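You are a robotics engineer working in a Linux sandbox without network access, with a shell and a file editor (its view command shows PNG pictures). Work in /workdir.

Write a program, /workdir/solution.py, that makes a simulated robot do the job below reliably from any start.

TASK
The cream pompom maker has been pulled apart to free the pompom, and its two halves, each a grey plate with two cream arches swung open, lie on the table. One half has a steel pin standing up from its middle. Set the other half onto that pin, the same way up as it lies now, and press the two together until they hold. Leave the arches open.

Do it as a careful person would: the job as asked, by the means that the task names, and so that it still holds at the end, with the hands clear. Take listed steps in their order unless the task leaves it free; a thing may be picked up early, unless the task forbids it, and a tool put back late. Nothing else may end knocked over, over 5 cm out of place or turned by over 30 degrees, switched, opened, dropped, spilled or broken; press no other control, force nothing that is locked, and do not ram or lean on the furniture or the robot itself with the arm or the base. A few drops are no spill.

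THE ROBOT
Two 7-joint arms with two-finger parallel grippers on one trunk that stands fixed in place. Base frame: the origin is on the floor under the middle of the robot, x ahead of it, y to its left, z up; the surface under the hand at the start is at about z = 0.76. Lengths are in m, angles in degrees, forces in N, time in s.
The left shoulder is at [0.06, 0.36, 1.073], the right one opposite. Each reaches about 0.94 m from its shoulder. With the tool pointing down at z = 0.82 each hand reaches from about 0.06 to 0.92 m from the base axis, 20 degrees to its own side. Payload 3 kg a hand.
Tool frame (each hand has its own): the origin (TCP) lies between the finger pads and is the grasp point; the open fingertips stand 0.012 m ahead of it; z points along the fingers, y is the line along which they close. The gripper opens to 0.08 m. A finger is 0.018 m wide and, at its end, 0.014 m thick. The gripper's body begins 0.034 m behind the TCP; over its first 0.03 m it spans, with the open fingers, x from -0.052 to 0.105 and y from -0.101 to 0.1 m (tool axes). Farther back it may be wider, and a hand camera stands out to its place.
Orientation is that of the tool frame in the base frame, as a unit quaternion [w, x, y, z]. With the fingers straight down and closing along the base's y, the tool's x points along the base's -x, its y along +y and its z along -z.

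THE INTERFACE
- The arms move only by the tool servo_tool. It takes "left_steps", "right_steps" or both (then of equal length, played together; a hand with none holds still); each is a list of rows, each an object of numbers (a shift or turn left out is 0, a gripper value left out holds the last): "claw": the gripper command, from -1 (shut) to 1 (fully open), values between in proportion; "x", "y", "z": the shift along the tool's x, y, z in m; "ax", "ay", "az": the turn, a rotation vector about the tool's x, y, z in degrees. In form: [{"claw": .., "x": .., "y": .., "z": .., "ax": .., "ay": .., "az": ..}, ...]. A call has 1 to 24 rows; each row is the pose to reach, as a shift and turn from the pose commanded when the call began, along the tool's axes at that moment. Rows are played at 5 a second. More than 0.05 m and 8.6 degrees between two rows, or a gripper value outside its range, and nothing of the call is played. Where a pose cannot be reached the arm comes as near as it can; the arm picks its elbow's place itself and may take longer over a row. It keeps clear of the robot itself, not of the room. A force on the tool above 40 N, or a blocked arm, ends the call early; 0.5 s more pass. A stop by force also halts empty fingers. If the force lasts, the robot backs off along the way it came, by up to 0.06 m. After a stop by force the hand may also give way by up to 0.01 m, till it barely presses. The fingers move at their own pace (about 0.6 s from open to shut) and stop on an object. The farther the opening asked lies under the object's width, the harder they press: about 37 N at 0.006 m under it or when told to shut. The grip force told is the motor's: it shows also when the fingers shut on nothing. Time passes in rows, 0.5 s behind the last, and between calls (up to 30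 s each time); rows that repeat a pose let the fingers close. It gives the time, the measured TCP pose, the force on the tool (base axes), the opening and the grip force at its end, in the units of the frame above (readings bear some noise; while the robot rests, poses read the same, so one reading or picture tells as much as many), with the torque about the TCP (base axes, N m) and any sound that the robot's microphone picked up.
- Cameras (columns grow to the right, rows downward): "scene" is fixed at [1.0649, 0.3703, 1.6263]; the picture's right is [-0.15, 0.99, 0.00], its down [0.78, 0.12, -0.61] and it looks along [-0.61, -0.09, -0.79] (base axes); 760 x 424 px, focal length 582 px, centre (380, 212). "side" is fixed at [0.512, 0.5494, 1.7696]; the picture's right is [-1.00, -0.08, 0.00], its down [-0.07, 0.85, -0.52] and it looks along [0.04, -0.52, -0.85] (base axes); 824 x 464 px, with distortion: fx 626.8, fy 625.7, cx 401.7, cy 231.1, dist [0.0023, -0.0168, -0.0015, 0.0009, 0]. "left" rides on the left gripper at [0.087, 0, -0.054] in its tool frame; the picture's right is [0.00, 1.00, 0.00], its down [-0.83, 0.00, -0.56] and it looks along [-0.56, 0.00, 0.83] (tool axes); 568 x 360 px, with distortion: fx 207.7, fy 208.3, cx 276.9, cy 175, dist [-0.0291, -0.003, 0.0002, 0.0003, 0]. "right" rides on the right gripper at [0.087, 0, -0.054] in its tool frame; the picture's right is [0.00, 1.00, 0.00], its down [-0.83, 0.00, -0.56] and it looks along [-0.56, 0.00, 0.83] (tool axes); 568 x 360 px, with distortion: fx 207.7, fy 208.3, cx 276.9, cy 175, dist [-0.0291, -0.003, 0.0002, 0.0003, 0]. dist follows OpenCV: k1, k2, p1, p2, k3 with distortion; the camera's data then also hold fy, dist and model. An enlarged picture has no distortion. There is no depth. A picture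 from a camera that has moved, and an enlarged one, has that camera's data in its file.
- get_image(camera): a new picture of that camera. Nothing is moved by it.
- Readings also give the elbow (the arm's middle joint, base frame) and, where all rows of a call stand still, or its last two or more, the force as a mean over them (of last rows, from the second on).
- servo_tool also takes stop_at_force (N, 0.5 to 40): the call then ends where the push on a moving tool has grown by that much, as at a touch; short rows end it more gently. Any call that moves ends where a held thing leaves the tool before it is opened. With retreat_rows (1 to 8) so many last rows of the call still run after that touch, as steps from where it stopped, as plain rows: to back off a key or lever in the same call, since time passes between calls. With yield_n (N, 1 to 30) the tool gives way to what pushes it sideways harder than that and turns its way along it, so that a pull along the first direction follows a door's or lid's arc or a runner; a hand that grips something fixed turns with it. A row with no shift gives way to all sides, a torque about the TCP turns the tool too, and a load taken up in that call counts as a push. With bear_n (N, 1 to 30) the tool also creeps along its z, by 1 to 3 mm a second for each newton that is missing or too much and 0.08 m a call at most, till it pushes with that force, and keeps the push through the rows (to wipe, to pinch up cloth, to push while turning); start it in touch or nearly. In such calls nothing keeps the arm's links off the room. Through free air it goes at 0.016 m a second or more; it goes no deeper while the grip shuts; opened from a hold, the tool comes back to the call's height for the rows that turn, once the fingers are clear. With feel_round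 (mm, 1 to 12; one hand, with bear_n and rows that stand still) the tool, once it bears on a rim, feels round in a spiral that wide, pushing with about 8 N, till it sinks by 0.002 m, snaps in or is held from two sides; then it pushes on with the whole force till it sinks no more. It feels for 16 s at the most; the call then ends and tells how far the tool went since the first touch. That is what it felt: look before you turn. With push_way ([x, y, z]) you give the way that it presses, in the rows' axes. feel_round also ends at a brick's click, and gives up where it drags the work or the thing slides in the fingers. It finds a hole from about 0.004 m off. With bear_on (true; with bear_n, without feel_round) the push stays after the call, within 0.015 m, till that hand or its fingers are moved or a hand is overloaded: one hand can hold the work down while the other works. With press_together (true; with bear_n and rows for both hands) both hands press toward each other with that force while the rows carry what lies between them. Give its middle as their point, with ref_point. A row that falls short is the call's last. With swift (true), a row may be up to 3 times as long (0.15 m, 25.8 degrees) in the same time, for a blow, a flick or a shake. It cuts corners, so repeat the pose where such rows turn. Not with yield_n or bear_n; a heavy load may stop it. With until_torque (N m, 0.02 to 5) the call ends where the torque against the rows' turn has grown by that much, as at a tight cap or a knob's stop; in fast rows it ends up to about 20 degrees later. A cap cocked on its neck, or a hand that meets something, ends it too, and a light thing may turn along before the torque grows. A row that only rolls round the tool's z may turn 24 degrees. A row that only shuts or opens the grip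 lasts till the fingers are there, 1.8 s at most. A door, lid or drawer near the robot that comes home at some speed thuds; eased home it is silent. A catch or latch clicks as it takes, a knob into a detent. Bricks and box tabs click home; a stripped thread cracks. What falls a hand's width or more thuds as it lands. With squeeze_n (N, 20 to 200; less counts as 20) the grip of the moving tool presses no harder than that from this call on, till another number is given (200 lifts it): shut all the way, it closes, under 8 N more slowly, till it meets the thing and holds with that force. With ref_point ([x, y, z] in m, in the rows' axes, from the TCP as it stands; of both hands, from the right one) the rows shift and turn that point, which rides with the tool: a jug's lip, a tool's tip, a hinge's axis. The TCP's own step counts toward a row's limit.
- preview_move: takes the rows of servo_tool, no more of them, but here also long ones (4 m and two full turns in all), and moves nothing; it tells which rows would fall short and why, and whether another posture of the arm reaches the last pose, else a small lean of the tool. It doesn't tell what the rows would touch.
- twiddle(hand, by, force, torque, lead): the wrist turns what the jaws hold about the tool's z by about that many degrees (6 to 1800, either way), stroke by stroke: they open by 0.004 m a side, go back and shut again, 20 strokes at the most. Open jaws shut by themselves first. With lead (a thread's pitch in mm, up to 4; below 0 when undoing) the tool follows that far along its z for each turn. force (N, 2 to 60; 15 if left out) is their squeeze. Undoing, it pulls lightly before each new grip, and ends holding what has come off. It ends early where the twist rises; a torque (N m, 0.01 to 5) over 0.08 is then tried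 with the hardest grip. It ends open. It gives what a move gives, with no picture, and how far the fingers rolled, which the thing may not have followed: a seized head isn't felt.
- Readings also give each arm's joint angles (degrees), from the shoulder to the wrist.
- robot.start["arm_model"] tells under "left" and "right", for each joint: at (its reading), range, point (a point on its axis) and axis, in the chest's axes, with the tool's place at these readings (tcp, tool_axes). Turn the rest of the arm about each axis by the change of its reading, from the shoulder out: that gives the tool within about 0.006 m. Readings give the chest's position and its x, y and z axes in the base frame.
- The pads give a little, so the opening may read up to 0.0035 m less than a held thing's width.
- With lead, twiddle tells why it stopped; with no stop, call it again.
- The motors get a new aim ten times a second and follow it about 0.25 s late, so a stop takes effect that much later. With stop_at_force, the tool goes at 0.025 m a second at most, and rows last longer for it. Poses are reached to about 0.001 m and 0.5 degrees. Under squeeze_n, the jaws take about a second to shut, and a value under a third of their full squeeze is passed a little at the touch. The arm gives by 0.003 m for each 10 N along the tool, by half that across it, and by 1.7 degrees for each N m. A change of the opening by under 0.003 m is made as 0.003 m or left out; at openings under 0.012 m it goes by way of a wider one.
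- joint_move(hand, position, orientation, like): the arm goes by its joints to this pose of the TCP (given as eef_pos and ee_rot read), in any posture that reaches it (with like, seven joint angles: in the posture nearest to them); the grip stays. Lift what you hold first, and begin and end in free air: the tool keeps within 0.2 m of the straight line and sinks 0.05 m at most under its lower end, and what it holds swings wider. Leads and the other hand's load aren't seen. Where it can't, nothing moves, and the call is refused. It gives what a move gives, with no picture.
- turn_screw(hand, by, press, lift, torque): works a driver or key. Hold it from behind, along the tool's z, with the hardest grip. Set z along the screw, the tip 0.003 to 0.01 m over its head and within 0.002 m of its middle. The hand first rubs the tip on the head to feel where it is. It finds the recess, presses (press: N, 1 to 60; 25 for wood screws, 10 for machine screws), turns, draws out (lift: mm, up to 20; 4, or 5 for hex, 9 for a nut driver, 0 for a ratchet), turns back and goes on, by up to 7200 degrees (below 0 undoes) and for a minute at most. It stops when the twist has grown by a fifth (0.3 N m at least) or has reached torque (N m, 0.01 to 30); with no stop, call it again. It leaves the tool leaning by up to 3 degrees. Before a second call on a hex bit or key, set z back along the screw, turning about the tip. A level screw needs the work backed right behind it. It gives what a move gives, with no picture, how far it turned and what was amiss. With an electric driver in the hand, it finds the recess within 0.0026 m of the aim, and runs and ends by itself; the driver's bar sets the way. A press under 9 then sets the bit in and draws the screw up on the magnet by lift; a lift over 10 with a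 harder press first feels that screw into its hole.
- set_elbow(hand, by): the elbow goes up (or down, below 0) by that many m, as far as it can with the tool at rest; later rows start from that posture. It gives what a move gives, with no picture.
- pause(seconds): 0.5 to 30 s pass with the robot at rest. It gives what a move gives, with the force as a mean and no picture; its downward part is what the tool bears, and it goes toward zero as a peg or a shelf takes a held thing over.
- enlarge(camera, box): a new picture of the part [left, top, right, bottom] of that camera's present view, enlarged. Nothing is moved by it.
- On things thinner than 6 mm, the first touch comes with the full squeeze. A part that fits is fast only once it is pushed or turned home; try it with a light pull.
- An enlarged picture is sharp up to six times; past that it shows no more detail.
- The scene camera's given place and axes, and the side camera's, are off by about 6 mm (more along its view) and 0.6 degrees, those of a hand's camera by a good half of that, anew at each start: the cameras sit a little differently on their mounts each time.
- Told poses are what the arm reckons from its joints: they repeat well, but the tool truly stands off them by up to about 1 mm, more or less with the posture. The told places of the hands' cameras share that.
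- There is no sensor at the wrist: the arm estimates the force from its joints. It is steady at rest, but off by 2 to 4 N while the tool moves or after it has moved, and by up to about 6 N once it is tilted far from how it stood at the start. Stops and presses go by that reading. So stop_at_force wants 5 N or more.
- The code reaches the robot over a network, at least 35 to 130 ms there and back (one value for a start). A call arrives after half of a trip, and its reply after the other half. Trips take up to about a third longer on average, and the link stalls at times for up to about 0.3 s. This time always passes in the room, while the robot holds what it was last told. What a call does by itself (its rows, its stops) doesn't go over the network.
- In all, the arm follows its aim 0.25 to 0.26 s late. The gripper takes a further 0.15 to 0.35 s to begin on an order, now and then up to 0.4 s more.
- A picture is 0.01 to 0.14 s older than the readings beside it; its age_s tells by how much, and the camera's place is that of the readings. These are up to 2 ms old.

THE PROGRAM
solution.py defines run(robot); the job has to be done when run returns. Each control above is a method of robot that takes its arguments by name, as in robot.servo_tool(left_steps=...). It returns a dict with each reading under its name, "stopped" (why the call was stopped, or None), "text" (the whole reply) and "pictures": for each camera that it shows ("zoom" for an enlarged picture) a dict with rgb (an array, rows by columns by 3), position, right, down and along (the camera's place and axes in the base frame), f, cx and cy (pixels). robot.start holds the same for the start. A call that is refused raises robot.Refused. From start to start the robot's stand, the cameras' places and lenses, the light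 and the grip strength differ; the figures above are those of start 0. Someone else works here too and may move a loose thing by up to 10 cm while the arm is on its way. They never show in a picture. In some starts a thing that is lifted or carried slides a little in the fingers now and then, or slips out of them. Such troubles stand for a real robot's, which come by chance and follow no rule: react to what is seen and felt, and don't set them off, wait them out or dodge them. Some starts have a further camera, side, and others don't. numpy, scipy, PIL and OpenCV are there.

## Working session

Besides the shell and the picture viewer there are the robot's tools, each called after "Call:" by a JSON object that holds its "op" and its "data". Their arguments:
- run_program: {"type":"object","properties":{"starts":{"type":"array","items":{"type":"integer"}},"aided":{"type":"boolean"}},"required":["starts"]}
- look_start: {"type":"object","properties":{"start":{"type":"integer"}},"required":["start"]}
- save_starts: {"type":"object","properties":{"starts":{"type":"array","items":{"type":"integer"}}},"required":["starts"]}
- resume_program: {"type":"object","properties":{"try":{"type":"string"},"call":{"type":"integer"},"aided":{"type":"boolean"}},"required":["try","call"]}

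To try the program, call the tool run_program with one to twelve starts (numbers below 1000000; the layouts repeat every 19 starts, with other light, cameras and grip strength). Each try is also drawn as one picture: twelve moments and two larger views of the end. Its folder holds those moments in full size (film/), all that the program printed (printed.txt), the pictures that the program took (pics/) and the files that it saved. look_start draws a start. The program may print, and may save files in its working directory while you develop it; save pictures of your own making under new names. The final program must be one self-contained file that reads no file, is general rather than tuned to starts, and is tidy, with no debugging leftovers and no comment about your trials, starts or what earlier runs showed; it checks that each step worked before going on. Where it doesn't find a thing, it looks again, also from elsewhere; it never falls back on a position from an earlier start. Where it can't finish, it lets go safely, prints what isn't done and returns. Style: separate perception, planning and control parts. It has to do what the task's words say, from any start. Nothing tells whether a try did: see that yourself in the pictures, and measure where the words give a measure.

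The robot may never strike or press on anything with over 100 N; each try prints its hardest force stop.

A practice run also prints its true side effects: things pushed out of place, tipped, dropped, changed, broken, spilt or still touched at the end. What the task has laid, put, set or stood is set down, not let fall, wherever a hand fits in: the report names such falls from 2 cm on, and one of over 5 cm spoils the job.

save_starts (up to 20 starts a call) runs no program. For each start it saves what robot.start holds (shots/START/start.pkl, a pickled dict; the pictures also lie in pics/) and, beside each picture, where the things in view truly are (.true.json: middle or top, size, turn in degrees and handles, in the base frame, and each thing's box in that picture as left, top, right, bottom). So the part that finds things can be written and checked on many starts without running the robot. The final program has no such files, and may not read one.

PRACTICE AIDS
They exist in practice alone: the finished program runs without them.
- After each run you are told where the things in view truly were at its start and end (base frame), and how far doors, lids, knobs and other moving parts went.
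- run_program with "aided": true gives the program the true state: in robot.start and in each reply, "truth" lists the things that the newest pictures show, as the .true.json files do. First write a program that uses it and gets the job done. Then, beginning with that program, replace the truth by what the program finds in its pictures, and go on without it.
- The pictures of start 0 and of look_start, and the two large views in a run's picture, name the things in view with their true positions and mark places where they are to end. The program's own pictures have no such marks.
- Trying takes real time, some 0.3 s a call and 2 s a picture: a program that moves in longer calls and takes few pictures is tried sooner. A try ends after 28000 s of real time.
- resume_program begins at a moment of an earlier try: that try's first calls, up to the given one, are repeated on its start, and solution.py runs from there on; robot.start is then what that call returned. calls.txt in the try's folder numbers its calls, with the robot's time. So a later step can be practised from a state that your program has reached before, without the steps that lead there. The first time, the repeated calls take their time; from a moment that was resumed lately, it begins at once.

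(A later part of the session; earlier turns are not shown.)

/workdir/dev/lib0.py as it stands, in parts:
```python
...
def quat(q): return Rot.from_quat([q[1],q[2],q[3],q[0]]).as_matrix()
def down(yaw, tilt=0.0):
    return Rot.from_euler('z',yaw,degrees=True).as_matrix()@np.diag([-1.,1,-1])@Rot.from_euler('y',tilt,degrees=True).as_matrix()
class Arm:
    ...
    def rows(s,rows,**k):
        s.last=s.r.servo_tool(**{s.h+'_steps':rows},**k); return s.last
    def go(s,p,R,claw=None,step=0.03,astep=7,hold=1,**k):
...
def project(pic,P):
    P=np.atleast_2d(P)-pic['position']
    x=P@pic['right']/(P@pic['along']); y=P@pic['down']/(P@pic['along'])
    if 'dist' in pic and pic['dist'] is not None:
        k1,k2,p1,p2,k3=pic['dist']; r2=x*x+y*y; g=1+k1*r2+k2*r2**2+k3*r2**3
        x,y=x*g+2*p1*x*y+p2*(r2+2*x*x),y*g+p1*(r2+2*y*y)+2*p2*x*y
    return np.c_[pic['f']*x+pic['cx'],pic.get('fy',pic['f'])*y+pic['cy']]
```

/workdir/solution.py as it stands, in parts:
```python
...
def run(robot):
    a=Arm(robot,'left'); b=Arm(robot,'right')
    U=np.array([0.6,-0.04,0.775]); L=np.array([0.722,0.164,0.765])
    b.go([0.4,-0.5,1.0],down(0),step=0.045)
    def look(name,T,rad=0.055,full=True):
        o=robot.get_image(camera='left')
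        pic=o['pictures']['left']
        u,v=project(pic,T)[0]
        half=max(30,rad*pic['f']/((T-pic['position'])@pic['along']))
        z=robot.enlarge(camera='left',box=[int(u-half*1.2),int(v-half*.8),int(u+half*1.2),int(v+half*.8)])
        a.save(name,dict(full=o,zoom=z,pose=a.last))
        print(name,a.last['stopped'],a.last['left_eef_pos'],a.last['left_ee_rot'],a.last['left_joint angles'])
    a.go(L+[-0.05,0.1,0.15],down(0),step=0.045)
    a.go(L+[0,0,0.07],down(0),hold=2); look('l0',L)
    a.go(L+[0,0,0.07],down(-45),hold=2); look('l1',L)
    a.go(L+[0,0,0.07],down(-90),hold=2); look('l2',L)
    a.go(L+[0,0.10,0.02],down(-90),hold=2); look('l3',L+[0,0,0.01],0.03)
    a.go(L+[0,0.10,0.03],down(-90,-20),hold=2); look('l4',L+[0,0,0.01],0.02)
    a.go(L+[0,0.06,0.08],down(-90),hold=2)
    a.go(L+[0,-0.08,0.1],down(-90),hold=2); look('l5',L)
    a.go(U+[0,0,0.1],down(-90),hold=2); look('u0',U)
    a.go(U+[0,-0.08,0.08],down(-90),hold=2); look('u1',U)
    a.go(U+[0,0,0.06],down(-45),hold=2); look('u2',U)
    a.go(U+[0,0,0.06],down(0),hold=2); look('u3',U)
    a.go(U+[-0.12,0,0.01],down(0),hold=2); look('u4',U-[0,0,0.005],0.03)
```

Call:
{"op": "run_program", "data": {"starts": [0], "aided": true}}

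```text
start 0: the program crashed; ended at 15 s after 14 calls; force stops 0; side effects: none; picture: runs/003_start0/film.png
truly, at the start (base frame, m): cream first upper arch middle [0.605, -0.123, 0.765], turned to 172.0 degrees (shut 0.0, open 180.0); pompom maker half middle [0.6, -0.04, 0.768], turned -90.0 degrees; cream second upper arch middle [0.597, 0.043, 0.765], turned to 168.0 degrees (shut 0.0, open 180.0); orange first upper arch middle [0.599, 0.604, 0.781], turned to 0.0 degrees (shut 0.0, open 180.0); comb middle [0.575, 0.78, 0.762], turned -82.0 degrees; orange first lower arch middle [0.599, 0.604, 0.772], turned to 0.0 degrees (shut 0.0, open 180.0); pompom maker half middle [0.615, 0.605, 0.785], turned -98.0 degrees; pompom hanging loop middle [0.725, 0.049, 0.765]; pompom maker middle [0.615, 0.605, 0.768], turned -98.0 degrees; pompom middle [0.709, 0.098, 0.786]; orange second upper arch middle [0.631, 0.606, 0.781], turned to -0.0 degrees (shut 0.0, open 180.0); loose yarn middle [0.707, -0.321, 0.773]; orange second lower arch middle [0.631, 0.606, 0.772], turned to -0.0 degrees (shut 0.0, open 180.0); cream second lower arch middle [0.639, 0.16, 0.772], turned to 168.0 degrees (shut 0.0, open 180.0); pompom maker half middle [0.6, 0.46, 0.785], turned -78.0 degrees; red first upper arch middle [0.594, 0.455, 0.782], turned to 0.0 degrees (shut 0.0, open 180.0)
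truly, at the end (base frame, m): cream pompom maker pin middle [0.722, 0.164, 0.781], turned to -0.0 degrees (shut 0.0, open 360.0); yarn snippet middle [0.758, 0.248, 0.761], turned -98.0 degrees; pompom maker middle [0.722, 0.164, 0.768], turned 1.0 degrees; cream first lower arch middle [0.805, 0.171, 0.772], turned to 172.0 degrees (shut 0.0, open 180.0); cream second lower arch middle [0.639, 0.16, 0.772], turned to 168.0 degrees (shut 0.0, open 180.0); pompom tie middle [0.718, 0.405, 0.764]; pompom middle [0.709, 0.098, 0.786]; short pompom tie middle [0.755, 0.094, 0.763]; long pompom tie middle [0.759, 0.094, 0.765]; pompom middle [0.746, 0.452, 0.78]; pompom hanging loop middle [0.725, 0.049, 0.765]; red first upper arch middle [0.594, 0.455, 0.782], turned to 0.0 degrees (shut 0.0, open 180.0); pompom maker half middle [0.6, 0.46, 0.785], turned -78.0 degrees; pompom maker middle [0.6, 0.46, 0.768], turned -78.0 degrees; red second upper arch middle [0.606, 0.465, 0.782], turned to -0.0 degrees (shut 0.0, open 180.0); red second lower arch middle [0.606, 0.465, 0.771], turned to -0.0 degrees (shut 0.0, open 180.0)
truly, parts that move: cream first upper arch turns from 0 (shut) to 180 (open) degrees: 172 at the start, 172 to 172 on the way, 172 at the end; cream second upper arch turns from 0 (shut) to 180 (open) degrees: 168 at the start, 168 to 168 on the way, 168 at the end; orange first upper arch turns from 0 (shut) to 180 (open) degrees: 0 at the start, 0 to 0 on the way, 0 at the end; orange first lower arch turns from 0 (shut) to 180 (open) degrees: 0 at the start, 0 to 0 on the way, 0 at the end; orange second upper arch turns from 0 (shut) to 180 (open) degrees: -0 at the start, -0 to -0 on the way, -0 at the end; orange second lower arch turns from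 0 (shut) to 180 (open) degrees: -0 at the start, -0 to -0 on the way, -0 at the end; cream second lower arch turns from 0 (shut) to 180 (open) degrees: 168 at the start, 168 to 168 on the way, 168 at the end; red first upper arch turns from 0 (shut) to 180 (open) degrees: 0 at the start, 0 to 0 on the way, 0 at the end
l0 None [0.7223, 0.1641, 0.8347] [0.0, 0.0, 1.0, 0.0] [-2.6, 44.5, 22.6, 92.4, -21.5, 47.4, 28.8]
l1 None [0.722, 0.1642, 0.8348] [0.001, 0.383, 0.924, 0.002] [-9.3, 47.0, 30.9, 91.9, -29.8, 49.5, -11.6]
l2 None [0.7229, 0.1637, 0.8353] [-0.001, 0.707, 0.707, -0.002] [-14.3, 49.9, 37.7, 90.9, -36.1, 52.1, -53.6]
Traceback (most recent call last):
  File "solution.py", line 54, in run
    a.go(L+[0,0.10,0.02],down(-90),hold=2); look('l3',L+[0,0,0.01],0.03)
                                            ~~~~^^^^^^^^^^^^^^^^^^^^^^^^
  File "solution.py", line 47, in look
    z=robot.enlarge(camera='left',box=[int(u-half*1.2),int(v-half*.8),int(u+half*1.2),int(v+half*.8)])
Refused: 361 is not a number from 0 to 360
```

```bash
cd /workdir; python3 - <<'E'
s=open('solution.py').read()
s=s.replace("        z=robot.enlarge(camera='left',box=[int(u-half*1.2),int(v-half*.8),int(u+half*1.2),int(v+half*.8)])","        z=robot.enlarge(camera='left',box=[max(0,int(u-half*1.2)),max(0,int(v-half*.8)),min(568,int(u+half*1.2)),min(360,int(v+half*.8))])")
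s=s.replace("L+[0,0.10,0.02],down(-90)","L+[0,0.07,0.02],down(-90)").replace("L+[0,0.10,0.03],down(-90,-20)","L+[0,0.07,0.02],down(-90,-25)").replace("U+[-0.12,0,0.01],down(0)","U+[-0.08,0,0.0],down(0,-20)")
s=s.replace("    a.go(U+[-0.08,0,0.0]","    a.go(U+[-0.08,0,0.06],down(0))\n    a.go(U+[-0.08,0,0.0]")
open('solution.py','w').write(s)
E
python3 -c "
import numpy as np,sys
sys.path.insert(0,'dev')
from lib0 import *
print(down(0,-25))"
```

```text
[[-0.90630779  0.          0.42261826]
 [ 0.          1.          0.        ]
 [-0.42261826  0.         -0.90630779]]
```

```bash
cd /workdir; sed -i 's/L+\[0,0.07,0.02\],down(-90,-25)/L+[0,0.07,0.03],down(-90,-25)/; s/U+\[-0.08,0,0.0\],down(0,-20)/U+[-0.08,0,0.012],down(0,-20)/' solution.py; tail -12 solution.py
```

```text
    a.go(L+[0,0,0.07],down(-45),hold=2); look('l1',L)
    a.go(L+[0,0,0.07],down(-90),hold=2); look('l2',L)
    a.go(L+[0,0.07,0.02],down(-90),hold=2); look('l3',L+[0,0,0.01],0.03)
    a.go(L+[0,0.07,0.03],down(-90,-25),hold=2); look('l4',L+[0,0,0.01],0.02)
    a.go(L+[0,0.06,0.08],down(-90),hold=2)
    a.go(L+[0,-0.08,0.1],down(-90),hold=2); look('l5',L)
    a.go(U+[0,0,0.1],down(-90),hold=2); look('u0',U)
    a.go(U+[0,-0.08,0.08],down(-90),hold=2); look('u1',U)
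    a.go(U+[0,0,0.06],down(-45),hold=2); look('u2',U)
    a.go(U+[0,0,0.06],down(0),hold=2); look('u3',U)
    a.go(U+[-0.08,0,0.06],down(0))
    a.go(U+[-0.08,0,0.012],down(0,-20),hold=2); look('u4',U-[0,0,0.005],0.03)
```

Call:
{"op": "run_program", "data": {"starts": [0]}}

```text
start 0: the program ran to its end; ended at 32 s after 37 calls; force stops 0; side effects: none; picture: runs/004_start0/film.png
truly, at the start (base frame, m): cream first upper arch middle [0.605, -0.123, 0.765], turned to 172.0 degrees (shut 0.0, open 180.0); pompom maker half middle [0.6, -0.04, 0.768], turned -90.0 degrees; cream second upper arch middle [0.597, 0.043, 0.765], turned to 168.0 degrees (shut 0.0, open 180.0); orange first upper arch middle [0.599, 0.604, 0.781], turned to 0.0 degrees (shut 0.0, open 180.0); comb middle [0.575, 0.78, 0.762], turned -82.0 degrees; orange first lower arch middle [0.599, 0.604, 0.772], turned to 0.0 degrees (shut 0.0, open 180.0); pompom maker half middle [0.615, 0.605, 0.785], turned -98.0 degrees; pompom hanging loop middle [0.725, 0.049, 0.765]; pompom maker middle [0.615, 0.605, 0.768], turned -98.0 degrees; pompom middle [0.709, 0.098, 0.786]; orange second upper arch middle [0.631, 0.606, 0.781], turned to -0.0 degrees (shut 0.0, open 180.0); loose yarn middle [0.707, -0.321, 0.773]; orange second lower arch middle [0.631, 0.606, 0.772], turned to -0.0 degrees (shut 0.0, open 180.0); cream second lower arch middle [0.639, 0.16, 0.772], turned to 168.0 degrees (shut 0.0, open 180.0); pompom maker half middle [0.6, 0.46, 0.785], turned -78.0 degrees; red first upper arch middle [0.594, 0.455, 0.782], turned to 0.0 degrees (shut 0.0, open 180.0)
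truly, at the end (base frame, m): pompom maker half middle [0.6, -0.04, 0.768], turned -90.0 degrees; cream second upper arch middle [0.597, 0.043, 0.765], turned to 168.0 degrees (shut 0.0, open 180.0); cream first upper arch middle [0.605, -0.123, 0.765], turned to 172.0 degrees (shut 0.0, open 180.0); pompom hanging loop middle [0.725, 0.049, 0.765]; cream second lower arch middle [0.639, 0.16, 0.772], turned to 168.0 degrees (shut 0.0, open 180.0); pompom middle [0.709, 0.098, 0.786]; short pompom tie middle [0.755, 0.094, 0.763]; long pompom tie middle [0.759, 0.094, 0.765]; pompom maker middle [0.722, 0.164, 0.768], turned 1.0 degrees; index card middle [0.575, -0.455, 0.761], turned -87.0 degrees; ink pad middle [0.615, -0.6, 0.768], turned -90.0 degrees; loose yarn middle [0.707, -0.321, 0.773]; rubber stamp middle [0.68, -0.495, 0.798], turned -84.0 degrees; cream first lower arch middle [0.805, 0.171, 0.772], turned to 172.0 degrees (shut 0.0, open 180.0); yarn winder spindle middle [0.775, -0.485, 0.83], turned to 0.0 degrees (shut 0.0, open 360.0); yarn winder crank middle [0.771, -0.605, 0.794], turned to 0.0 degrees (shut 0.0, open 360.0)
truly, parts that move: cream first upper arch turns from 0 (shut) to 180 (open) degrees: 172 at the start, 172 to 172 on the way, 172 at the end; cream second upper arch turns from 0 (shut) to 180 (open) degrees: 168 at the start, 168 to 168 on the way, 168 at the end; orange first upper arch turns from 0 (shut) to 180 (open) degrees: 0 at the start, 0 to 0 on the way, 0 at the end; orange first lower arch turns from 0 (shut) to 180 (open) degrees: 0 at the start, 0 to 0 on the way, 0 at the end; orange second upper arch turns from 0 (shut) to 180 (open) degrees: -0 at the start, -0 to -0 on the way, -0 at the end; orange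 second lower arch turns from 0 (shut) to 180 (open) degrees: -0 at the start, -0 to -0 on the way, -0 at the end; cream second lower arch turns from 0 (shut) to 180 (open) degrees: 168 at the start, 168 to 168 on the way, 168 at the end; red first upper arch turns from 0 (shut) to 180 (open) degrees: 0 at the start, 0 to 0 on the way, 0 at the end
l0 None [0.7223, 0.1641, 0.8347] [0.0, 0.0, 1.0, 0.0] [-2.6, 44.5, 22.6, 92.4, -21.5, 47.4, 28.8]
l1 None [0.722, 0.1642, 0.8348] [0.001, 0.383, 0.924, 0.002] [-9.3, 47.0, 30.9, 91.9, -29.8, 49.5, -11.6]
l2 None [0.7229, 0.1637, 0.8353] [-0.001, 0.707, 0.707, -0.002] [-14.3, 49.9, 37.7, 90.9, -36.1, 52.1, -53.6]
l3 None [0.7215, 0.2343, 0.7847] [0.001, 0.707, 0.707, 0.001] [-19.8, 52.4, 35.2, 94.7, -39.6, 45.8, -56.7]
l4 None [0.7221, 0.2337, 0.7952] [0.153, 0.689, 0.692, -0.153] [-36.7, 60.4, 49.1, 98.1, -26.5, 38.9, -74.1]
l5 None [0.7223, 0.0841, 0.8649] [-0.001, 0.705, 0.709, 0.0] [-7.0, 51.8, 39.5, 83.1, -36.0, 58.2, -48.6]
u0 None [0.5993, -0.0394, 0.8757] [0.0, 0.708, 0.706, -0.001] [-0.1, 44.6, 43.5, 96.9, -36.6, 53.8, -32.5]
u1 None [0.6009, -0.1199, 0.8551] [0.0, 0.707, 0.707, -0.001] [12.2, 54.1, 40.1, 81.2, -37.5, 58.5, -29.7]
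u2 None [0.5995, -0.0408, 0.8352] [0.003, 0.383, 0.924, 0.0] [7.6, 44.9, 33.3, 97.1, -31.8, 47.4, 10.1]
u3 None [0.6, -0.0396, 0.835] [-0.001, -0.002, 1.0, 0.0] [13.7, 42.4, 25.9, 97.5, -24.1, 45.8, 51.0]
u4 None [0.5203, -0.0401, 0.7867] [0.174, -0.001, 0.985, -0.003] [35.1, 35.0, 4.0, 118.1, -53.7, 17.6, 88.4]
```

```bash
cd /workdir; cat > dev/mont.py <<'E'
import sys,pickle,cv2,numpy as np
def tile(ims,w=568,h=380,n=3):
    out=[]
    for im in ims:
        s=min(w/im.shape[1],h/im.shape[0]); r=cv2.resize(im,None,fx=s,fy=s,interpolation=cv2.INTER_CUBIC if s>1 else cv2.INTER_AREA)
        c=np.zeros((h,w,3),np.uint8); c[:min(h,r.shape[0]),:min(w,r.shape[1])]=r[:h,:w]; out.append(c)
    while len(out)%n: out.append(out[0]*0)
    return np.vstack([np.hstack(out[i:i+n]) for i in range(0,len(out),n)])
if __name__=='__main__':
    ims=[cv2.imread(f) for f in sys.argv[2:]]
    cv2.imwrite(sys.argv[1],tile(ims))
E
python3 -c "
import sys;sys.path.insert(0,'dev')
from mont import *
ims=[pickle.load(open(f'runs/004_start0/{n}.pkl','rb'))['zoom']['pictures']['zoom']['rgb'][:,:,::-1] for n in 'l0 l1 l2 l3 l4 l5 u1 u2 u4'.split()]
cv2.imwrite('view/a.png',tile(ims))"
```

```text
(no output)
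```

View /workdir/view/a.png

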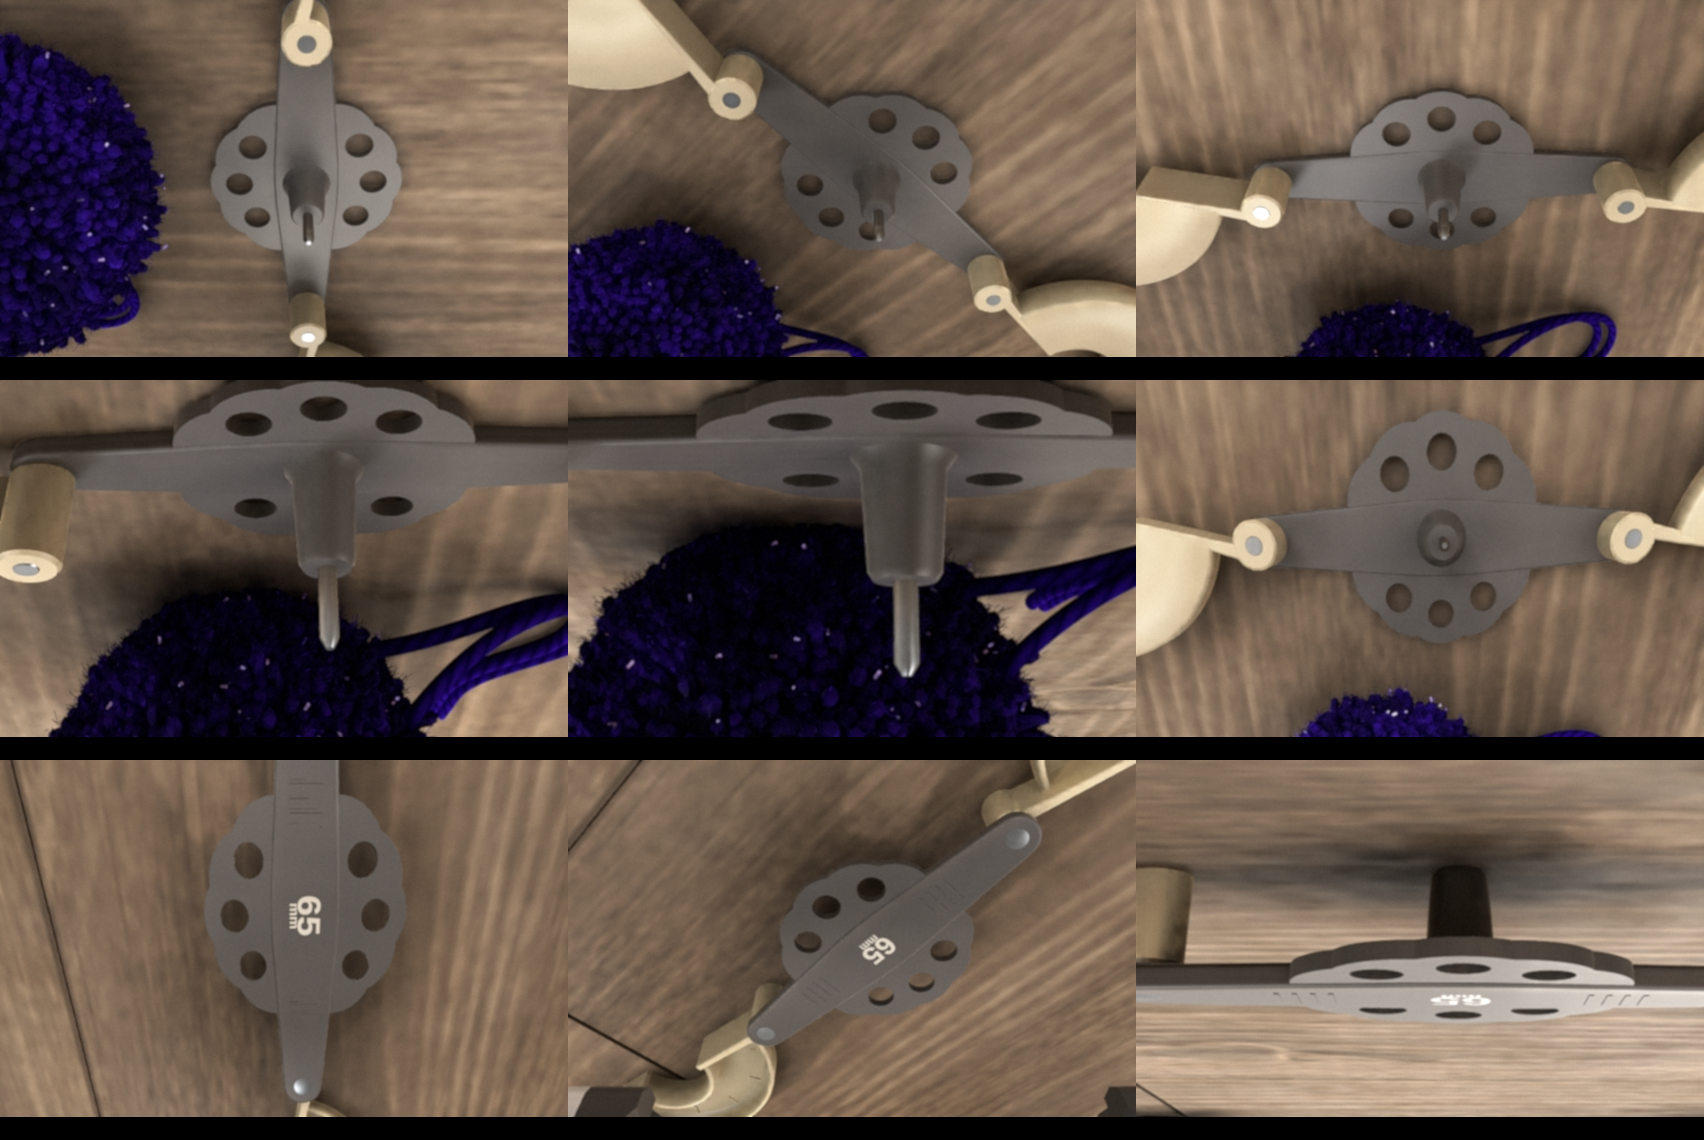

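```bash
cd /workdir; cat > dev/ortho.py <<'E'
import sys;sys.path.insert(0,'dev')
from lib0 import *
def ortho(pic,c,yaw,hx,hy,res):
    xs=np.arange(-hx,hx,res); ys=np.arange(-hy,hy,res)
    X,Y=np.meshgrid(xs,-ys)
    R=Rot.from_euler('z',yaw,degrees=True).as_matrix()
    P=np.c_[X.ravel(),Y.ravel(),0*X.ravel()]@R.T+c
    uv=project(pic,P).astype(np.float32).reshape(X.shape+(2,))
    return cv2.remap(pic['rgb'][:,:,::-1].copy(),uv[...,0],uv[...,1],cv2.INTER_CUBIC)
def grid(im,hx,hy,res,step=0.005):
    im=im.copy()
    for x in np.arange(-round(hx/step),round(hx/step)+1)*step:
        for y in np.arange(-round(hy/step),round(hy/step)+1)*step:
            cv2.circle(im,(int(round((x+hx)/res)),int(round((y+hy)/res))),1 if abs(x)>1e-6 and abs(y)>1e-6 else 2,(0,255,0),-1)
    return im
if __name__=='__main__':
    out=[]
    for f,c,yaw in [('runs/002_start0/u0.pkl',[0.6,-0.04,0.7755],-90),('runs/004_start0/l5.pkl',[0.722,0.164,0.763],1)]:
        p=pickle.load(open(f,'rb'))['zoom']['pictures']['zoom']
        out.append(grid(ortho(p,np.array(c),yaw,0.06,0.03,0.0001),0.06,0.03,0.0001))
    cv2.imwrite('view/a.png',np.vstack(out))
    p=pickle.load(open('runs/004_start0/u0.pkl','rb'))['full']['pictures']['left']
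    q=pickle.load(open('runs/004_start0/u3.pkl','rb'))['full']['pictures']['left']
    r=pickle.load(open('runs/004_start0/l5.pkl','rb'))['full']['pictures']['left']
    cv2.imwrite('view/b.png',np.vstack([grid(ortho(q,np.array([0.6,-0.04,0.765]),-90,0.15,0.05,0.00025),0.15,0.05,0.00025,0.01),grid(ortho(r,np.array([0.722,0.164,0.776]),1,0.15,0.05,0.00025),0.15,0.05,0.00025,0.01)]))
E
python3 dev/ortho.py
```

```text
(no output)
```

View /workdir/view/a.png

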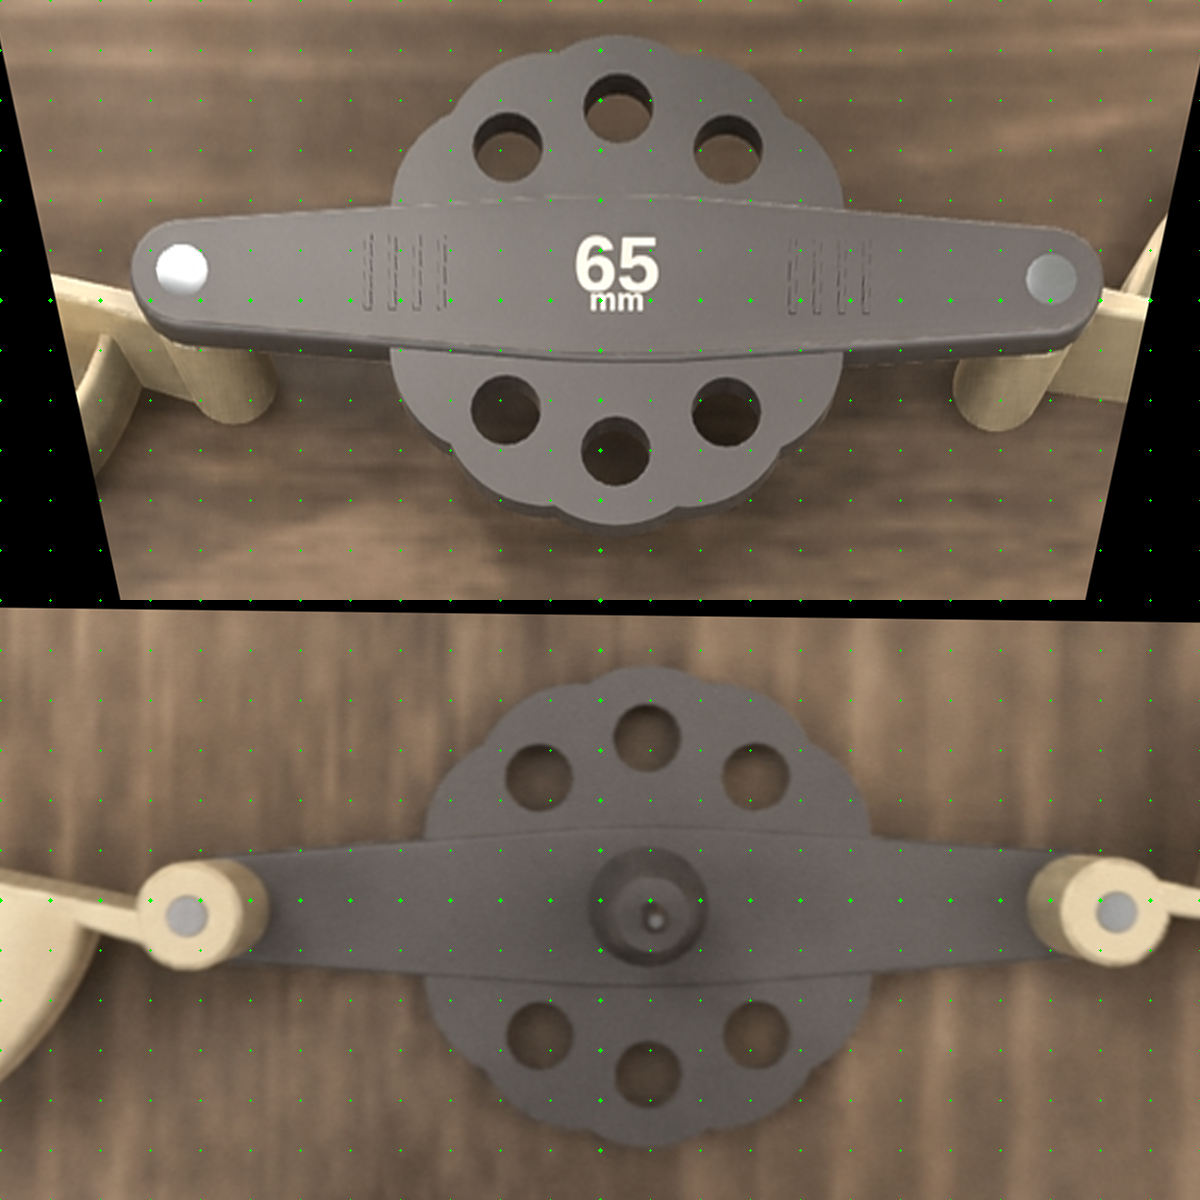

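View /workdir/view/b.png

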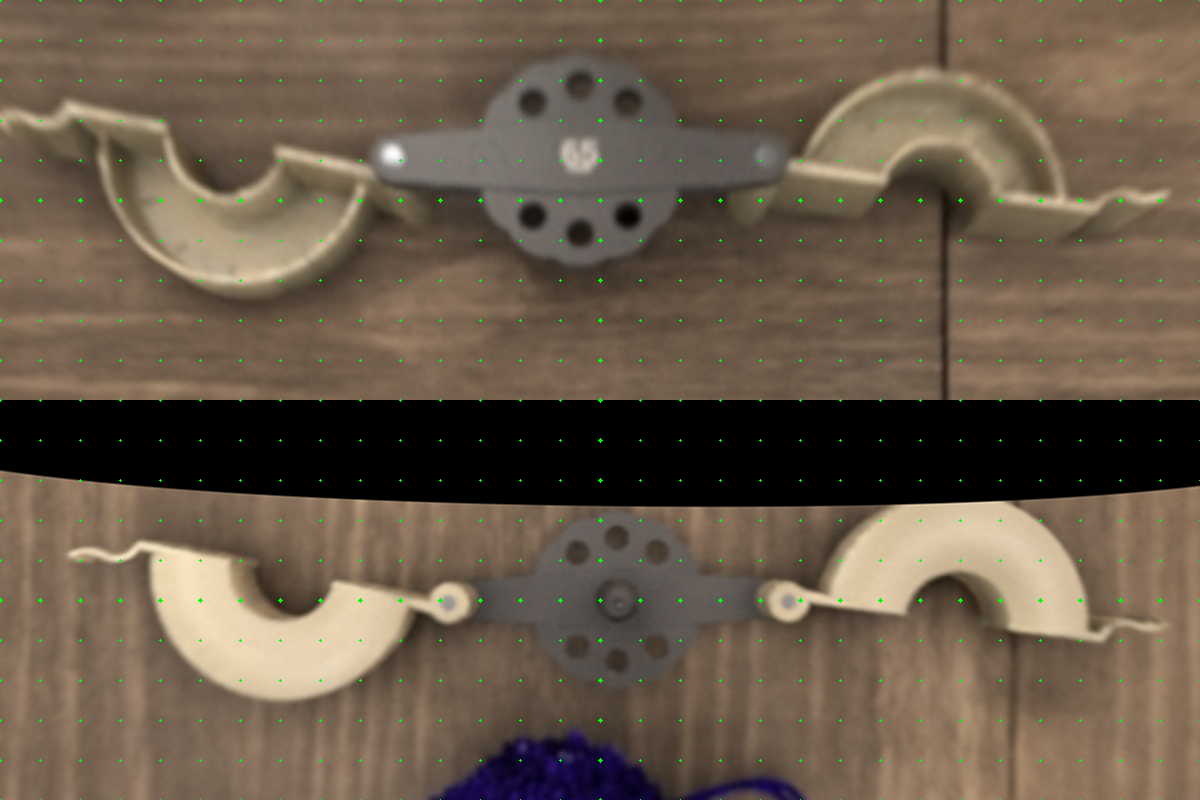

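```bash
cd /workdir; python3 - <<'E'
import sys;sys.path.insert(0,'dev')
from lib0 import *
np.set_printoptions(precision=4,suppress=True,linewidth=200)
def rel(o,pic,h):
    p=np.array(o[h+'_eef_pos']);R=quat(o[h+'_ee_rot'])
    C=np.c_[pic['right'],pic['down'],pic['along']]
    return R.T@(pic['position']-p)*1000, Rot.from_matrix(R.T@C).as_euler('xyz',degrees=True)
for n in 'l0 l1 l2 l3 l4 l5 u0 u1 u2 u3 u4'.split():
    d=pickle.load(open(f'runs/004_start0/{n}.pkl','rb'))
    print(n,*rel(d['pose'],d['full']['pictures']['left'],'left'),d['full']['pictures']['left']['position'],d['zoom']['pictures']['zoom']['position'])
for s in range(8):
    d=pickle.load(open(f'shots/{s}/start.pkl','rb'))
    print(s,*rel(d,d['pictures']['left'],'left'),d['pictures']['left']['cx'],d['pictures']['left']['dist'])
E
```

```text
l0 [ 86.1   0.4 -53.1] [-34.2002   0.0392  90.0164] [0.6362 0.1645 0.8878] [0.6361 0.1645 0.8878]
l1 [ 86.7454   0.6904 -53.4249] [-34.1269  -0.1284  89.9858] [0.661  0.2259 0.8882] [0.661  0.2259 0.8882]
l2 [ 87.3245  -0.0264 -53.4239] [-34.2303  -0.0672  90.0358] [0.7231 0.2511 0.8886] [0.7231 0.2511 0.8886]
l3 [ 87.5      0.1505 -53.1998] [-34.2415  -0.0084  90.0218] [0.7215 0.3218 0.8379] [0.7215 0.3219 0.838 ]
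l4 [ 87.5529   0.2118 -53.6009] [-34.2017  -0.0016  90.0079] [0.7219 0.3357 0.8068] [0.7219 0.3357 0.8068]
l5 [ 87.2753   0.2183 -53.1766] [-34.3302  -0.1082  90.0157] [0.7221 0.1713 0.9182] [0.7221 0.1713 0.9182]
u0 [ 87.5266   0.4771 -53.2248] [-34.2019  -0.1128  89.944 ] [0.6001 0.0482 0.9288] [0.6001 0.0483 0.9288]
u1 [ 87.2247   0.0247 -53.3235] [-34.205   -0.1069  90.0919] [ 0.601  -0.0326  0.9083] [ 0.601  -0.0326  0.9083]
u2 [ 86.9641   1.0686 -53.1804] [-34.0986  -0.103   90.1088] [0.5385 0.0216 0.8879] [0.5385 0.0216 0.8878]
u3 [ 86.4035   0.9454 -53.2273] [-34.1082  -0.0215  90.0757] [ 0.5137 -0.039   0.8884] [ 0.5137 -0.039   0.8884]
u4 [ 86.3929   0.6644 -53.2244] [-34.0859  -0.0598  90.0566] [ 0.4209 -0.0394  0.8071] [ 0.4209 -0.0394  0.8071]
0 [ 86.4   0.6 -53.1] [-34.1747   0.0378  90.0519] 276.9 [-0.0291 -0.003   0.0002  0.0003  0.    ]
1 [ 86.1      0.5938 -53.1013] [-34.1795   0.0783  89.9836] 276.9 [-0.0291 -0.003   0.0002  0.0003  0.    ]
2 [ 86.3117  -0.7    -52.7552] [-34.28    -0.0247  89.9203] 276.9 [-0.0291 -0.003   0.0002  0.0003  0.    ]
3 [ 87.1   0.8 -53.3] [-34.2574  -0.0154  90.0702] 276.9 [-0.0291 -0.003   0.0002  0.0003  0.    ]
4 [ 87.5932   0.4    -53.4753] [-34.1174   0.0023  89.9548] 276.9 [-0.0291 -0.003   0.0002  0.0003  0.    ]
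5 [ 86.302    0.9274 -52.9   ] [-34.1827  -0.0488  89.7667] 276.9 [-0.0291 -0.003   0.0002  0.0003  0.    ]
6 [ 86.1022   1.0278 -53.    ] [-34.1955  -0.0395  89.9791] 276.9 [-0.0291 -0.003   0.0002  0.0003  0.    ]
7 [ 87.4   0.9 -52.9] [-34.1509  -0.0514  89.9466] 276.9 [-0.0291 -0.003   0.0002  0.0003  0.    ]
```

```bash
cd /workdir; cat > dev/calib.py <<'E'
import sys;sys.path.insert(0,'dev')
from lib0 import *
from scipy.optimize import least_squares
from scipy.ndimage import map_coordinates
np.set_printoptions(precision=3,suppress=True,linewidth=200)
def model(g,kind):
    Rh,al,rh,Ro,dep,zr,rr,xr=g
    P=[];N=[];G=[]
    t=np.linspace(0,2*np.pi,24,endpoint=False); c=np.c_[np.cos(t),np.sin(t),0*t]
    for a in np.radians([90-al,90,90+al,270-al,270,270+al]):
        P.append(np.array([np.cos(a),np.sin(a),0])*Rh+rh*c); N.append(-c); G+= [0]*24
    th=np.radians([a+b for a in (30,60,90,120,150,210,240,270,300,330) for b in (-10,-6,-2,2,6,10) if 24<(a+b)%180<156])
    f=lambda th:((Ro-dep*(1-np.abs(np.cos(6*th))))*np.array([np.cos(th),np.sin(th),0*th])).T
    P.append(f(th)); d=f(th+1e-4)-f(th-1e-4); d/=np.linalg.norm(d,axis=1)[:,None]; N.append(np.c_[d[:,1],-d[:,0],d[:,2]]); G+=[1]*len(th)
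    for s in (-1,1):
        P.append(np.array([s*xr,0,zr])+rr*c); N.append(c); G+=[2]*24
    return np.vstack(P)/1000,np.vstack(N),np.array(G)
def proj(pic,T,P):
    return project(pic,P@T[0].T+T[1])
def search(pic,im,T,P,N,rng):
    s=np.linspace(-rng,rng,41)
    Tn=np.c_[-N[:,1],N[:,0],N[:,2]]
    prof=0
    for k in (-0.0002,0,0.0002):
        Q=(P[:,None]+N[:,None]*s[None,:,None]+k*Tn[:,None]).reshape(-1,3)
        uv=proj(pic,T,Q).astype(np.float32).reshape(len(P),-1,2)
        prof=prof+cv2.remap(im,uv[...,0],uv[...,1],cv2.INTER_CUBIC,borderValue=np.nan)/3
    g=np.linalg.norm(prof[:,2:]-prof[:,:-2],axis=2); g=np.nan_to_num(g)
    pk=(g[:,1:-1]>g[:,:-2])&(g[:,1:-1]>=g[:,2:])
    sc=np.where(pk,g[:,1:-1]*np.exp(-.5*(s[2:-2]/rng/0.6)**2),0)
    i=sc.argmax(1); r=np.arange(len(P))
    a,b,c=g[r,i],g[r,i+1],g[r,i+2]
    off=s[i+2]+(s[1]-s[0])*0.5*(a-c)/np.minimum(a-2*b+c,-1e-9)
    ok=sc.max(1)>0
    uv=proj(pic,T,P+N*off[:,None]); t=proj(pic,T,P+Tn*1e-4)-proj(pic,T,P); t/=np.linalg.norm(t,axis=1)[:,None]
    n=np.c_[t[:,1],-t[:,0]]; n*=np.sign(((proj(pic,T,P+N*1e-4)-proj(pic,T,P))*n).sum(1))[:,None]
    return uv,n,ok
def upd(T,x): return (Rot.from_rotvec(x[:3]).as_matrix()@T[0],T[1]+x[3:6])
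def prep(pic):
    im=cv2.GaussianBlur(np.sqrt(pic['rgb'].astype(np.float32)/255),(0,0),1.0)
    y=im.mean(2); return np.dstack([y,3*(im[...,0]-im[...,2]),3*(im[...,1]-y)])
def fit(pic,T,g,kind):
    im=prep(pic); P,N,G=model(g,kind)
    for it,rng in enumerate([.004,.003,.002,.0015,.001,.0007,.0005,.0005]):
        uv,n,ok=search(pic,im,T,P,N,rng)
        px=pic['f']/np.linalg.norm(T[1]-pic['position'])
        def res(x): return np.r_[((proj(pic,upd(T,x),P)-uv)*n).sum(1)[ok], x[:2]*(3000 if it<3 else 0),x[5]*(3000 if it<3 else 0)]
        x=least_squares(res,np.zeros(6),loss='cauchy',f_scale=max(0.4,rng*px/6),x_scale=[.01]*3+[.001]*3).x
        T=upd(T,x)
    r=((proj(pic,T,P)-uv)*n).sum(1)
    return T,(uv,n,ok),r
if __name__=='__main__':
    from mont import tile
    gU=np.array([16.8,40,3.36,24,0.9,1.0,2.5,42.5]); gL=np.array([16.8,40,3.36,24,0.9,13.5,2.0,42.5])
    vis=[]
    for kind,g,names,c,yaw in [('U',gU,['004_start0/'+n for n in 'u0 u1 u2 u3'.split()]+['002_start0/u0','002_start0/u2'],[0.6,-0.04,0.7755],-90),('L',gL,['004_start0/'+n for n in 'l0 l1 l2 l5'.split()],[0.722,0.164,0.763],1)]:
        data=[]
        for nme in names:
            pic=pickle.load(open(f'runs/{nme}.pkl','rb'))['zoom']['pictures']['zoom']
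            R=Rot.from_euler('z',yaw,degrees=True).as_matrix()
            P,N,G=model(g,kind); im=prep(pic)
            gm=cv2.GaussianBlur(np.sqrt(np.sqrt((cv2.Sobel(im,-1,1,0)**2+cv2.Sobel(im,-1,0,1)**2).sum(2))),(0,0),1.5)
            best=max(((map_coordinates(gm,proj(pic,(R,c+np.array([dx,dy,0])),P[G==0])[:,::-1].T,order=1).mean(),dx,dy) for dx in np.arange(-.008,.008,.0004) for dy in np.arange(-.008,.008,.0004)))
            T,m,r=fit(pic,(R,c+np.array([best[1],best[2],0])),g,kind)
            print(nme,T[1]*1000,Rot.from_matrix(T[0]).as_euler('xyz',degrees=True),np.median(abs(r)),(abs(r)<1).mean(),[np.median(r[G==k]).round(2) for k in range(3)])
            data.append((pic,T,m))
            v=cv2.resize(pic['rgb'][:,:,::-1],None,fx=1,fy=1)
            for (u,w),e in zip(proj(pic,T,P),r): cv2.circle(v,(int(round(u)),int(round(w))),1,(0,255,0) if abs(e)<1 else (0,0,255),-1)
            vis.append(v)
        def res(x):
            gg=g.copy(); gg[:7]+=x[:7]; P,N,G=model(gg,kind)
            return np.concatenate([((proj(p,upd(T,x[7+6*i:13+6*i]),P)-uv)*n).sum(1)[ok] for i,(p,T,(uv,n,ok)) in enumerate(data)])
        o=least_squares(res,np.zeros(7+6*len(data)),loss='cauchy',f_scale=.4,x_scale=[1]*7+([.01]*3+[.001]*3)*len(data))
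        print(kind,g[:7]+o.x[:7],np.median(abs(o.fun)))
    cv2.imwrite('view/a.png',tile(vis))
E
python3 dev/calib.py
```

```text
004_start0/u0 [605.353 -40.136 776.535] [ -0.091   0.925 -89.754] 0.19485551068855644 1.0 [np.float64(-0.13), np.float64(-0.18), np.float64(0.1)]
004_start0/u1 [604.543 -40.918 776.639] [ -0.177   1.431 -89.884] 0.23572417879938837 0.9016393442622951 [np.float64(-0.2), np.float64(-0.05), np.float64(1.53)]
004_start0/u2 [604.57  -36.837 776.059] [ -0.088   0.633 -89.528] 0.17739460242026223 1.0 [np.float64(-0.12), np.float64(-0.06), np.float64(0.08)]
004_start0/u3 [602.025 -34.968 775.713] [  0.057  -0.004 -89.954] 0.20146458333805412 1.0 [np.float64(-0.19), np.float64(-0.13), np.float64(0.16)]
002_start0/u0 [600.614 -41.649 777.287] [  0.376   0.216 -90.475] 0.21683893852159744 0.9959016393442623 [np.float64(0.04), np.float64(-0.15), np.float64(0.26)]
002_start0/u2 [599.456 -40.345 778.206] [ -0.349  -0.673 -90.48 ] 0.13501724987511945 1.0 [np.float64(0.01), np.float64(-0.01), np.float64(0.08)]
U [16.839 39.994  3.34  24.073  0.886  0.882  2.474] 0.16568496608139294
004_start0/l0 [723.618 168.968 763.358] [0.121 0.586 1.295] 0.19614444252174945 0.9877049180327869 [np.float64(-0.12), np.float64(-0.09), np.float64(0.25)]
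004_start0/l1 [726.704 167.106 763.027] [0.018 0.423 1.132] 0.2050937803875329 0.9877049180327869 [np.float64(-0.13), np.float64(-0.07), np.float64(0.26)]
004_start0/l2 [727.069 163.66  763.056] [-0.035  0.169  1.219] 0.1831441646767999 0.9918032786885246 [np.float64(-0.13), np.float64(-0.12), np.float64(0.25)]
004_start0/l5 [726.73  163.492 763.394] [0.096 0.047 1.259] 0.23374458647174995 0.9959016393442623 [np.float64(-0.11), np.float64(-0.18), np.float64(0.53)]
L [16.816 40.013  3.332 24.051  0.896 13.435  1.911] 0.15332400725753362
```

```bash
cd /workdir; cat > dev/calib2.py <<'E'
from calib import *
gU=np.array([16.8,40,3.36,24,0.9,0.9,2.48,42.5]); gL=np.array([16.8,40,3.36,24,0.9,13.45,1.93,42.5])
obs=[]
for kind,g,names,c,yaw in [(0,gU,'u0 u1 u2 u3'.split(),[0.6,-0.04,0.7755],-90),(1,gL,'l0 l1 l2 l5'.split(),[0.722,0.164,0.763],1)]:
    for nme in names:
        d=pickle.load(open(f'runs/004_start0/{nme}.pkl','rb')); pic=d['zoom']['pictures']['zoom']
        R=Rot.from_euler('z',yaw,degrees=True).as_matrix()
        P,N,G=model(g,kind); im=prep(pic)
        gm=cv2.GaussianBlur(np.sqrt(np.sqrt((cv2.Sobel(im,-1,1,0)**2+cv2.Sobel(im,-1,0,1)**2).sum(2))),(0,0),1.5)
        best=max(((map_coordinates(gm,proj(pic,(R,c+np.array([dx,dy,0])),P[G==0])[:,::-1].T,order=1).mean(),dx,dy) for dx in np.arange(-.008,.008,.0004) for dy in np.arange(-.008,.008,.0004)))
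        T,m,r=fit(pic,(R,c+np.array([best[1],best[2],0])),g,kind)
        C=np.c_[pic['right'],pic['down'],pic['along']]
        obs.append((kind,C,pic['position'],C.T@T[0],C.T@(T[1]-pic['position']),d['pose']))
for mode in ('cam','tcp'):
    def res(x):
        out=[]
        for k,C,p,Rc,tc,pose in obs:
            if mode=='tcp': p=np.array(pose['left_eef_pos'])+quat(pose['left_ee_rot'])@[0.087,0,-0.054]
            C2=C@Rot.from_rotvec(x[:3]).as_matrix(); p2=p+C@x[3:6]
            out+=[(C2@tc+p2-x[6+3*k:9+3*k])*1000, (C2@Rc)[:2,2]*57.3*2]
        return np.concatenate(out+[x[:3]*10,x[3:6]*10])
    o=least_squares(res,np.r_[np.zeros(6),0.6,-.04,.7755,.722,.164,.763],x_scale=.001)
    print(mode,np.degrees(o.x[:3]),o.x[3:]*1000); print(o.fun[:-6].reshape(-1,5))
E
cd /workdir; python3 dev/calib2.py
```

```text
cam [-0.464 -0.177  0.38 ] [ -4.118  -5.714   4.685 600.645 -39.543 769.7   722.584 164.471 756.674]
[[ 0.118  0.215  0.448 -0.098 -1.15 ]
 [-0.136 -0.39  -0.136  0.174 -1.466]
 [-0.149  0.238 -0.024 -0.427 -0.551]
 [ 0.168 -0.063 -0.288 -0.989 -0.062]
 [-0.06  -0.112  0.362  0.161 -0.104]
 [ 0.086  0.139  0.005  0.152  0.545]
 [-0.161  0.179 -0.06   0.146  0.999]
 [ 0.135 -0.206 -0.308  0.194  0.246]]
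tcp [-0.463 -0.103  0.277] [ -4.36  -12.947  16.006 600.239 -40.461 757.058 722.231 163.874 743.964]
[[-0.038  0.12   0.438 -0.099 -1.151]
 [-0.015 -0.089 -0.244  0.174 -1.467]
 [-0.256  0.105  0.108 -0.428 -0.555]
 [ 0.309 -0.136 -0.301 -0.988 -0.07 ]
 [-0.134  0.052  0.544  0.162 -0.108]
 [ 0.015  0.164 -0.141  0.148  0.542]
 [ 0.107  0.053 -0.202  0.14   0.998]
 [ 0.012 -0.27  -0.201  0.19   0.245]]
```

```bash
cd /workdir; cat > dev/lib1.py <<'E'
class Arm2:
    def __init__(s,robot,hand,yaw=0,tilt=0):
        s.r=robot; s.h=hand; s.last=robot.start
        s.p=np.array(s.last[hand+'_eef_pos']); s.yaw=yaw; s.tilt=tilt
    def pos(s): return np.array(s.last[s.h+'_eef_pos'])
    def show(s,tag):
        o=s.last;h=s.h
        print(tag,o['stopped'],o['clock'],'cmd',(s.p*1000).round(1),'err',((s.pos()-s.p)*1000).round(1),Rot.from_matrix(quat(o[h+'_ee_rot'])@down(s.yaw,s.tilt).T).as_rotvec(degrees=True).round(2),'F',o[h+'_wrist_force'],'open',o[h+'_opening'],o[h+'_gripper_force'],[l for l in o['text'].split('\n') if not l.startswith(('left','right','chest','clock'))])
    def go(s,p=None,yaw=None,tilt=None,claw=None,step=0.03,astep=7,hold=1,tag='go',**k):
        a=np.r_[s.p,s.yaw,s.tilt]; b=np.r_[s.p if p is None else p,s.yaw if yaw is None else yaw,s.tilt if tilt is None else tilt]
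        n=max(1,int(np.ceil(max(np.linalg.norm((b-a)[:3])/step,np.linalg.norm((b-a)[3:])/astep))))
        way=[a+(b-a)*i/n for i in list(range(1,n+1))+[n]*hold]
        for i in range(0,len(way),20):
            R0=down(s.yaw,s.tilt); rows=[]
            for q in way[i:i+20]:
                r=dict(zip(['x','y','z','ax','ay','az'],map(float,np.r_[R0.T@(q[:3]-s.p),Rot.from_matrix(R0.T@down(q[3],q[4])).as_rotvec(degrees=True)])))
                if claw is not None: r['claw']=claw
                rows.append(r)
            s.last=s.r.servo_tool(**{s.h+'_steps':rows},**k)
            s.p,s.yaw,s.tilt=q[:3],q[3],q[4]
            if s.last['stopped']: s.show(tag); s.p=s.pos(); return s.last
        s.show(tag); return s.last
    def look(s,name,T,rad=0.055):
        o=s.r.get_image(camera=s.h); pic=o['pictures'][s.h]
        u,v=project(pic,T)[0]
        half=max(30,rad*pic['f']/((T-pic['position'])@pic['along']))
        z=s.r.enlarge(camera=s.h,box=[max(0,int(u-half*1.2)),max(0,int(v-half*.8)),min(568,int(u+half*1.2)),min(360,int(v+half*.8))])
        pickle.dump(dict(full=o,zoom=z,pose=s.last),open(name+'.pkl','wb'))
        return z['pictures']['zoom']
E
cat dev/lib0.py dev/lib1.py > solution.py; cat >> solution.py <<'E'
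def run(robot):
    a=Arm2(robot,'left'); b=Arm2(robot,'right')
    U=np.array([0.6,-0.04,0.7755]); L=np.array([0.7222,0.164,0.763])
    b.go([0.4,-0.5,1.0],step=0.045)
    a.go([0.55,0.2,0.95],yaw=-120,step=0.045)
    a.go(U+[0,0,0.07],yaw=-225,tilt=20,claw=0.55); a.look('a0',U); print(a.last['left_joint angles'])
    a.go(U+[0,0,0.002],step=0.015,hold=2); a.look('a1',U)
    a.go(claw=-1,hold=3,squeeze_n=200); a.look('a2',U)
    a.go(U+[0,0,0.08],step=0.015); a.look('a3',a.p)
    a.go(L+[0,0,0.09],yaw=-134,step=0.02,astep=5,hold=2); a.look('a4',a.p); a.look('a5',L); print(a.last['left_joint angles'])
    a.go(L+[0,0,0.05],step=0.01,hold=2); a.look('a6',a.p-[0,0,0.02])
    for d in ([0.0002,0,0],[0.0002,0,0],[0.0002,0,0],[-0.0002,0,0],[-0.0002,0,0],[-0.0002,0,0],[0,0.0005,0],[0,-0.0005,0],[0,0,-0.005]):
        a.go(a.p+d)
    a.look('a7',a.p-[0,0,0.02])
E
```

```text
(no output)
```

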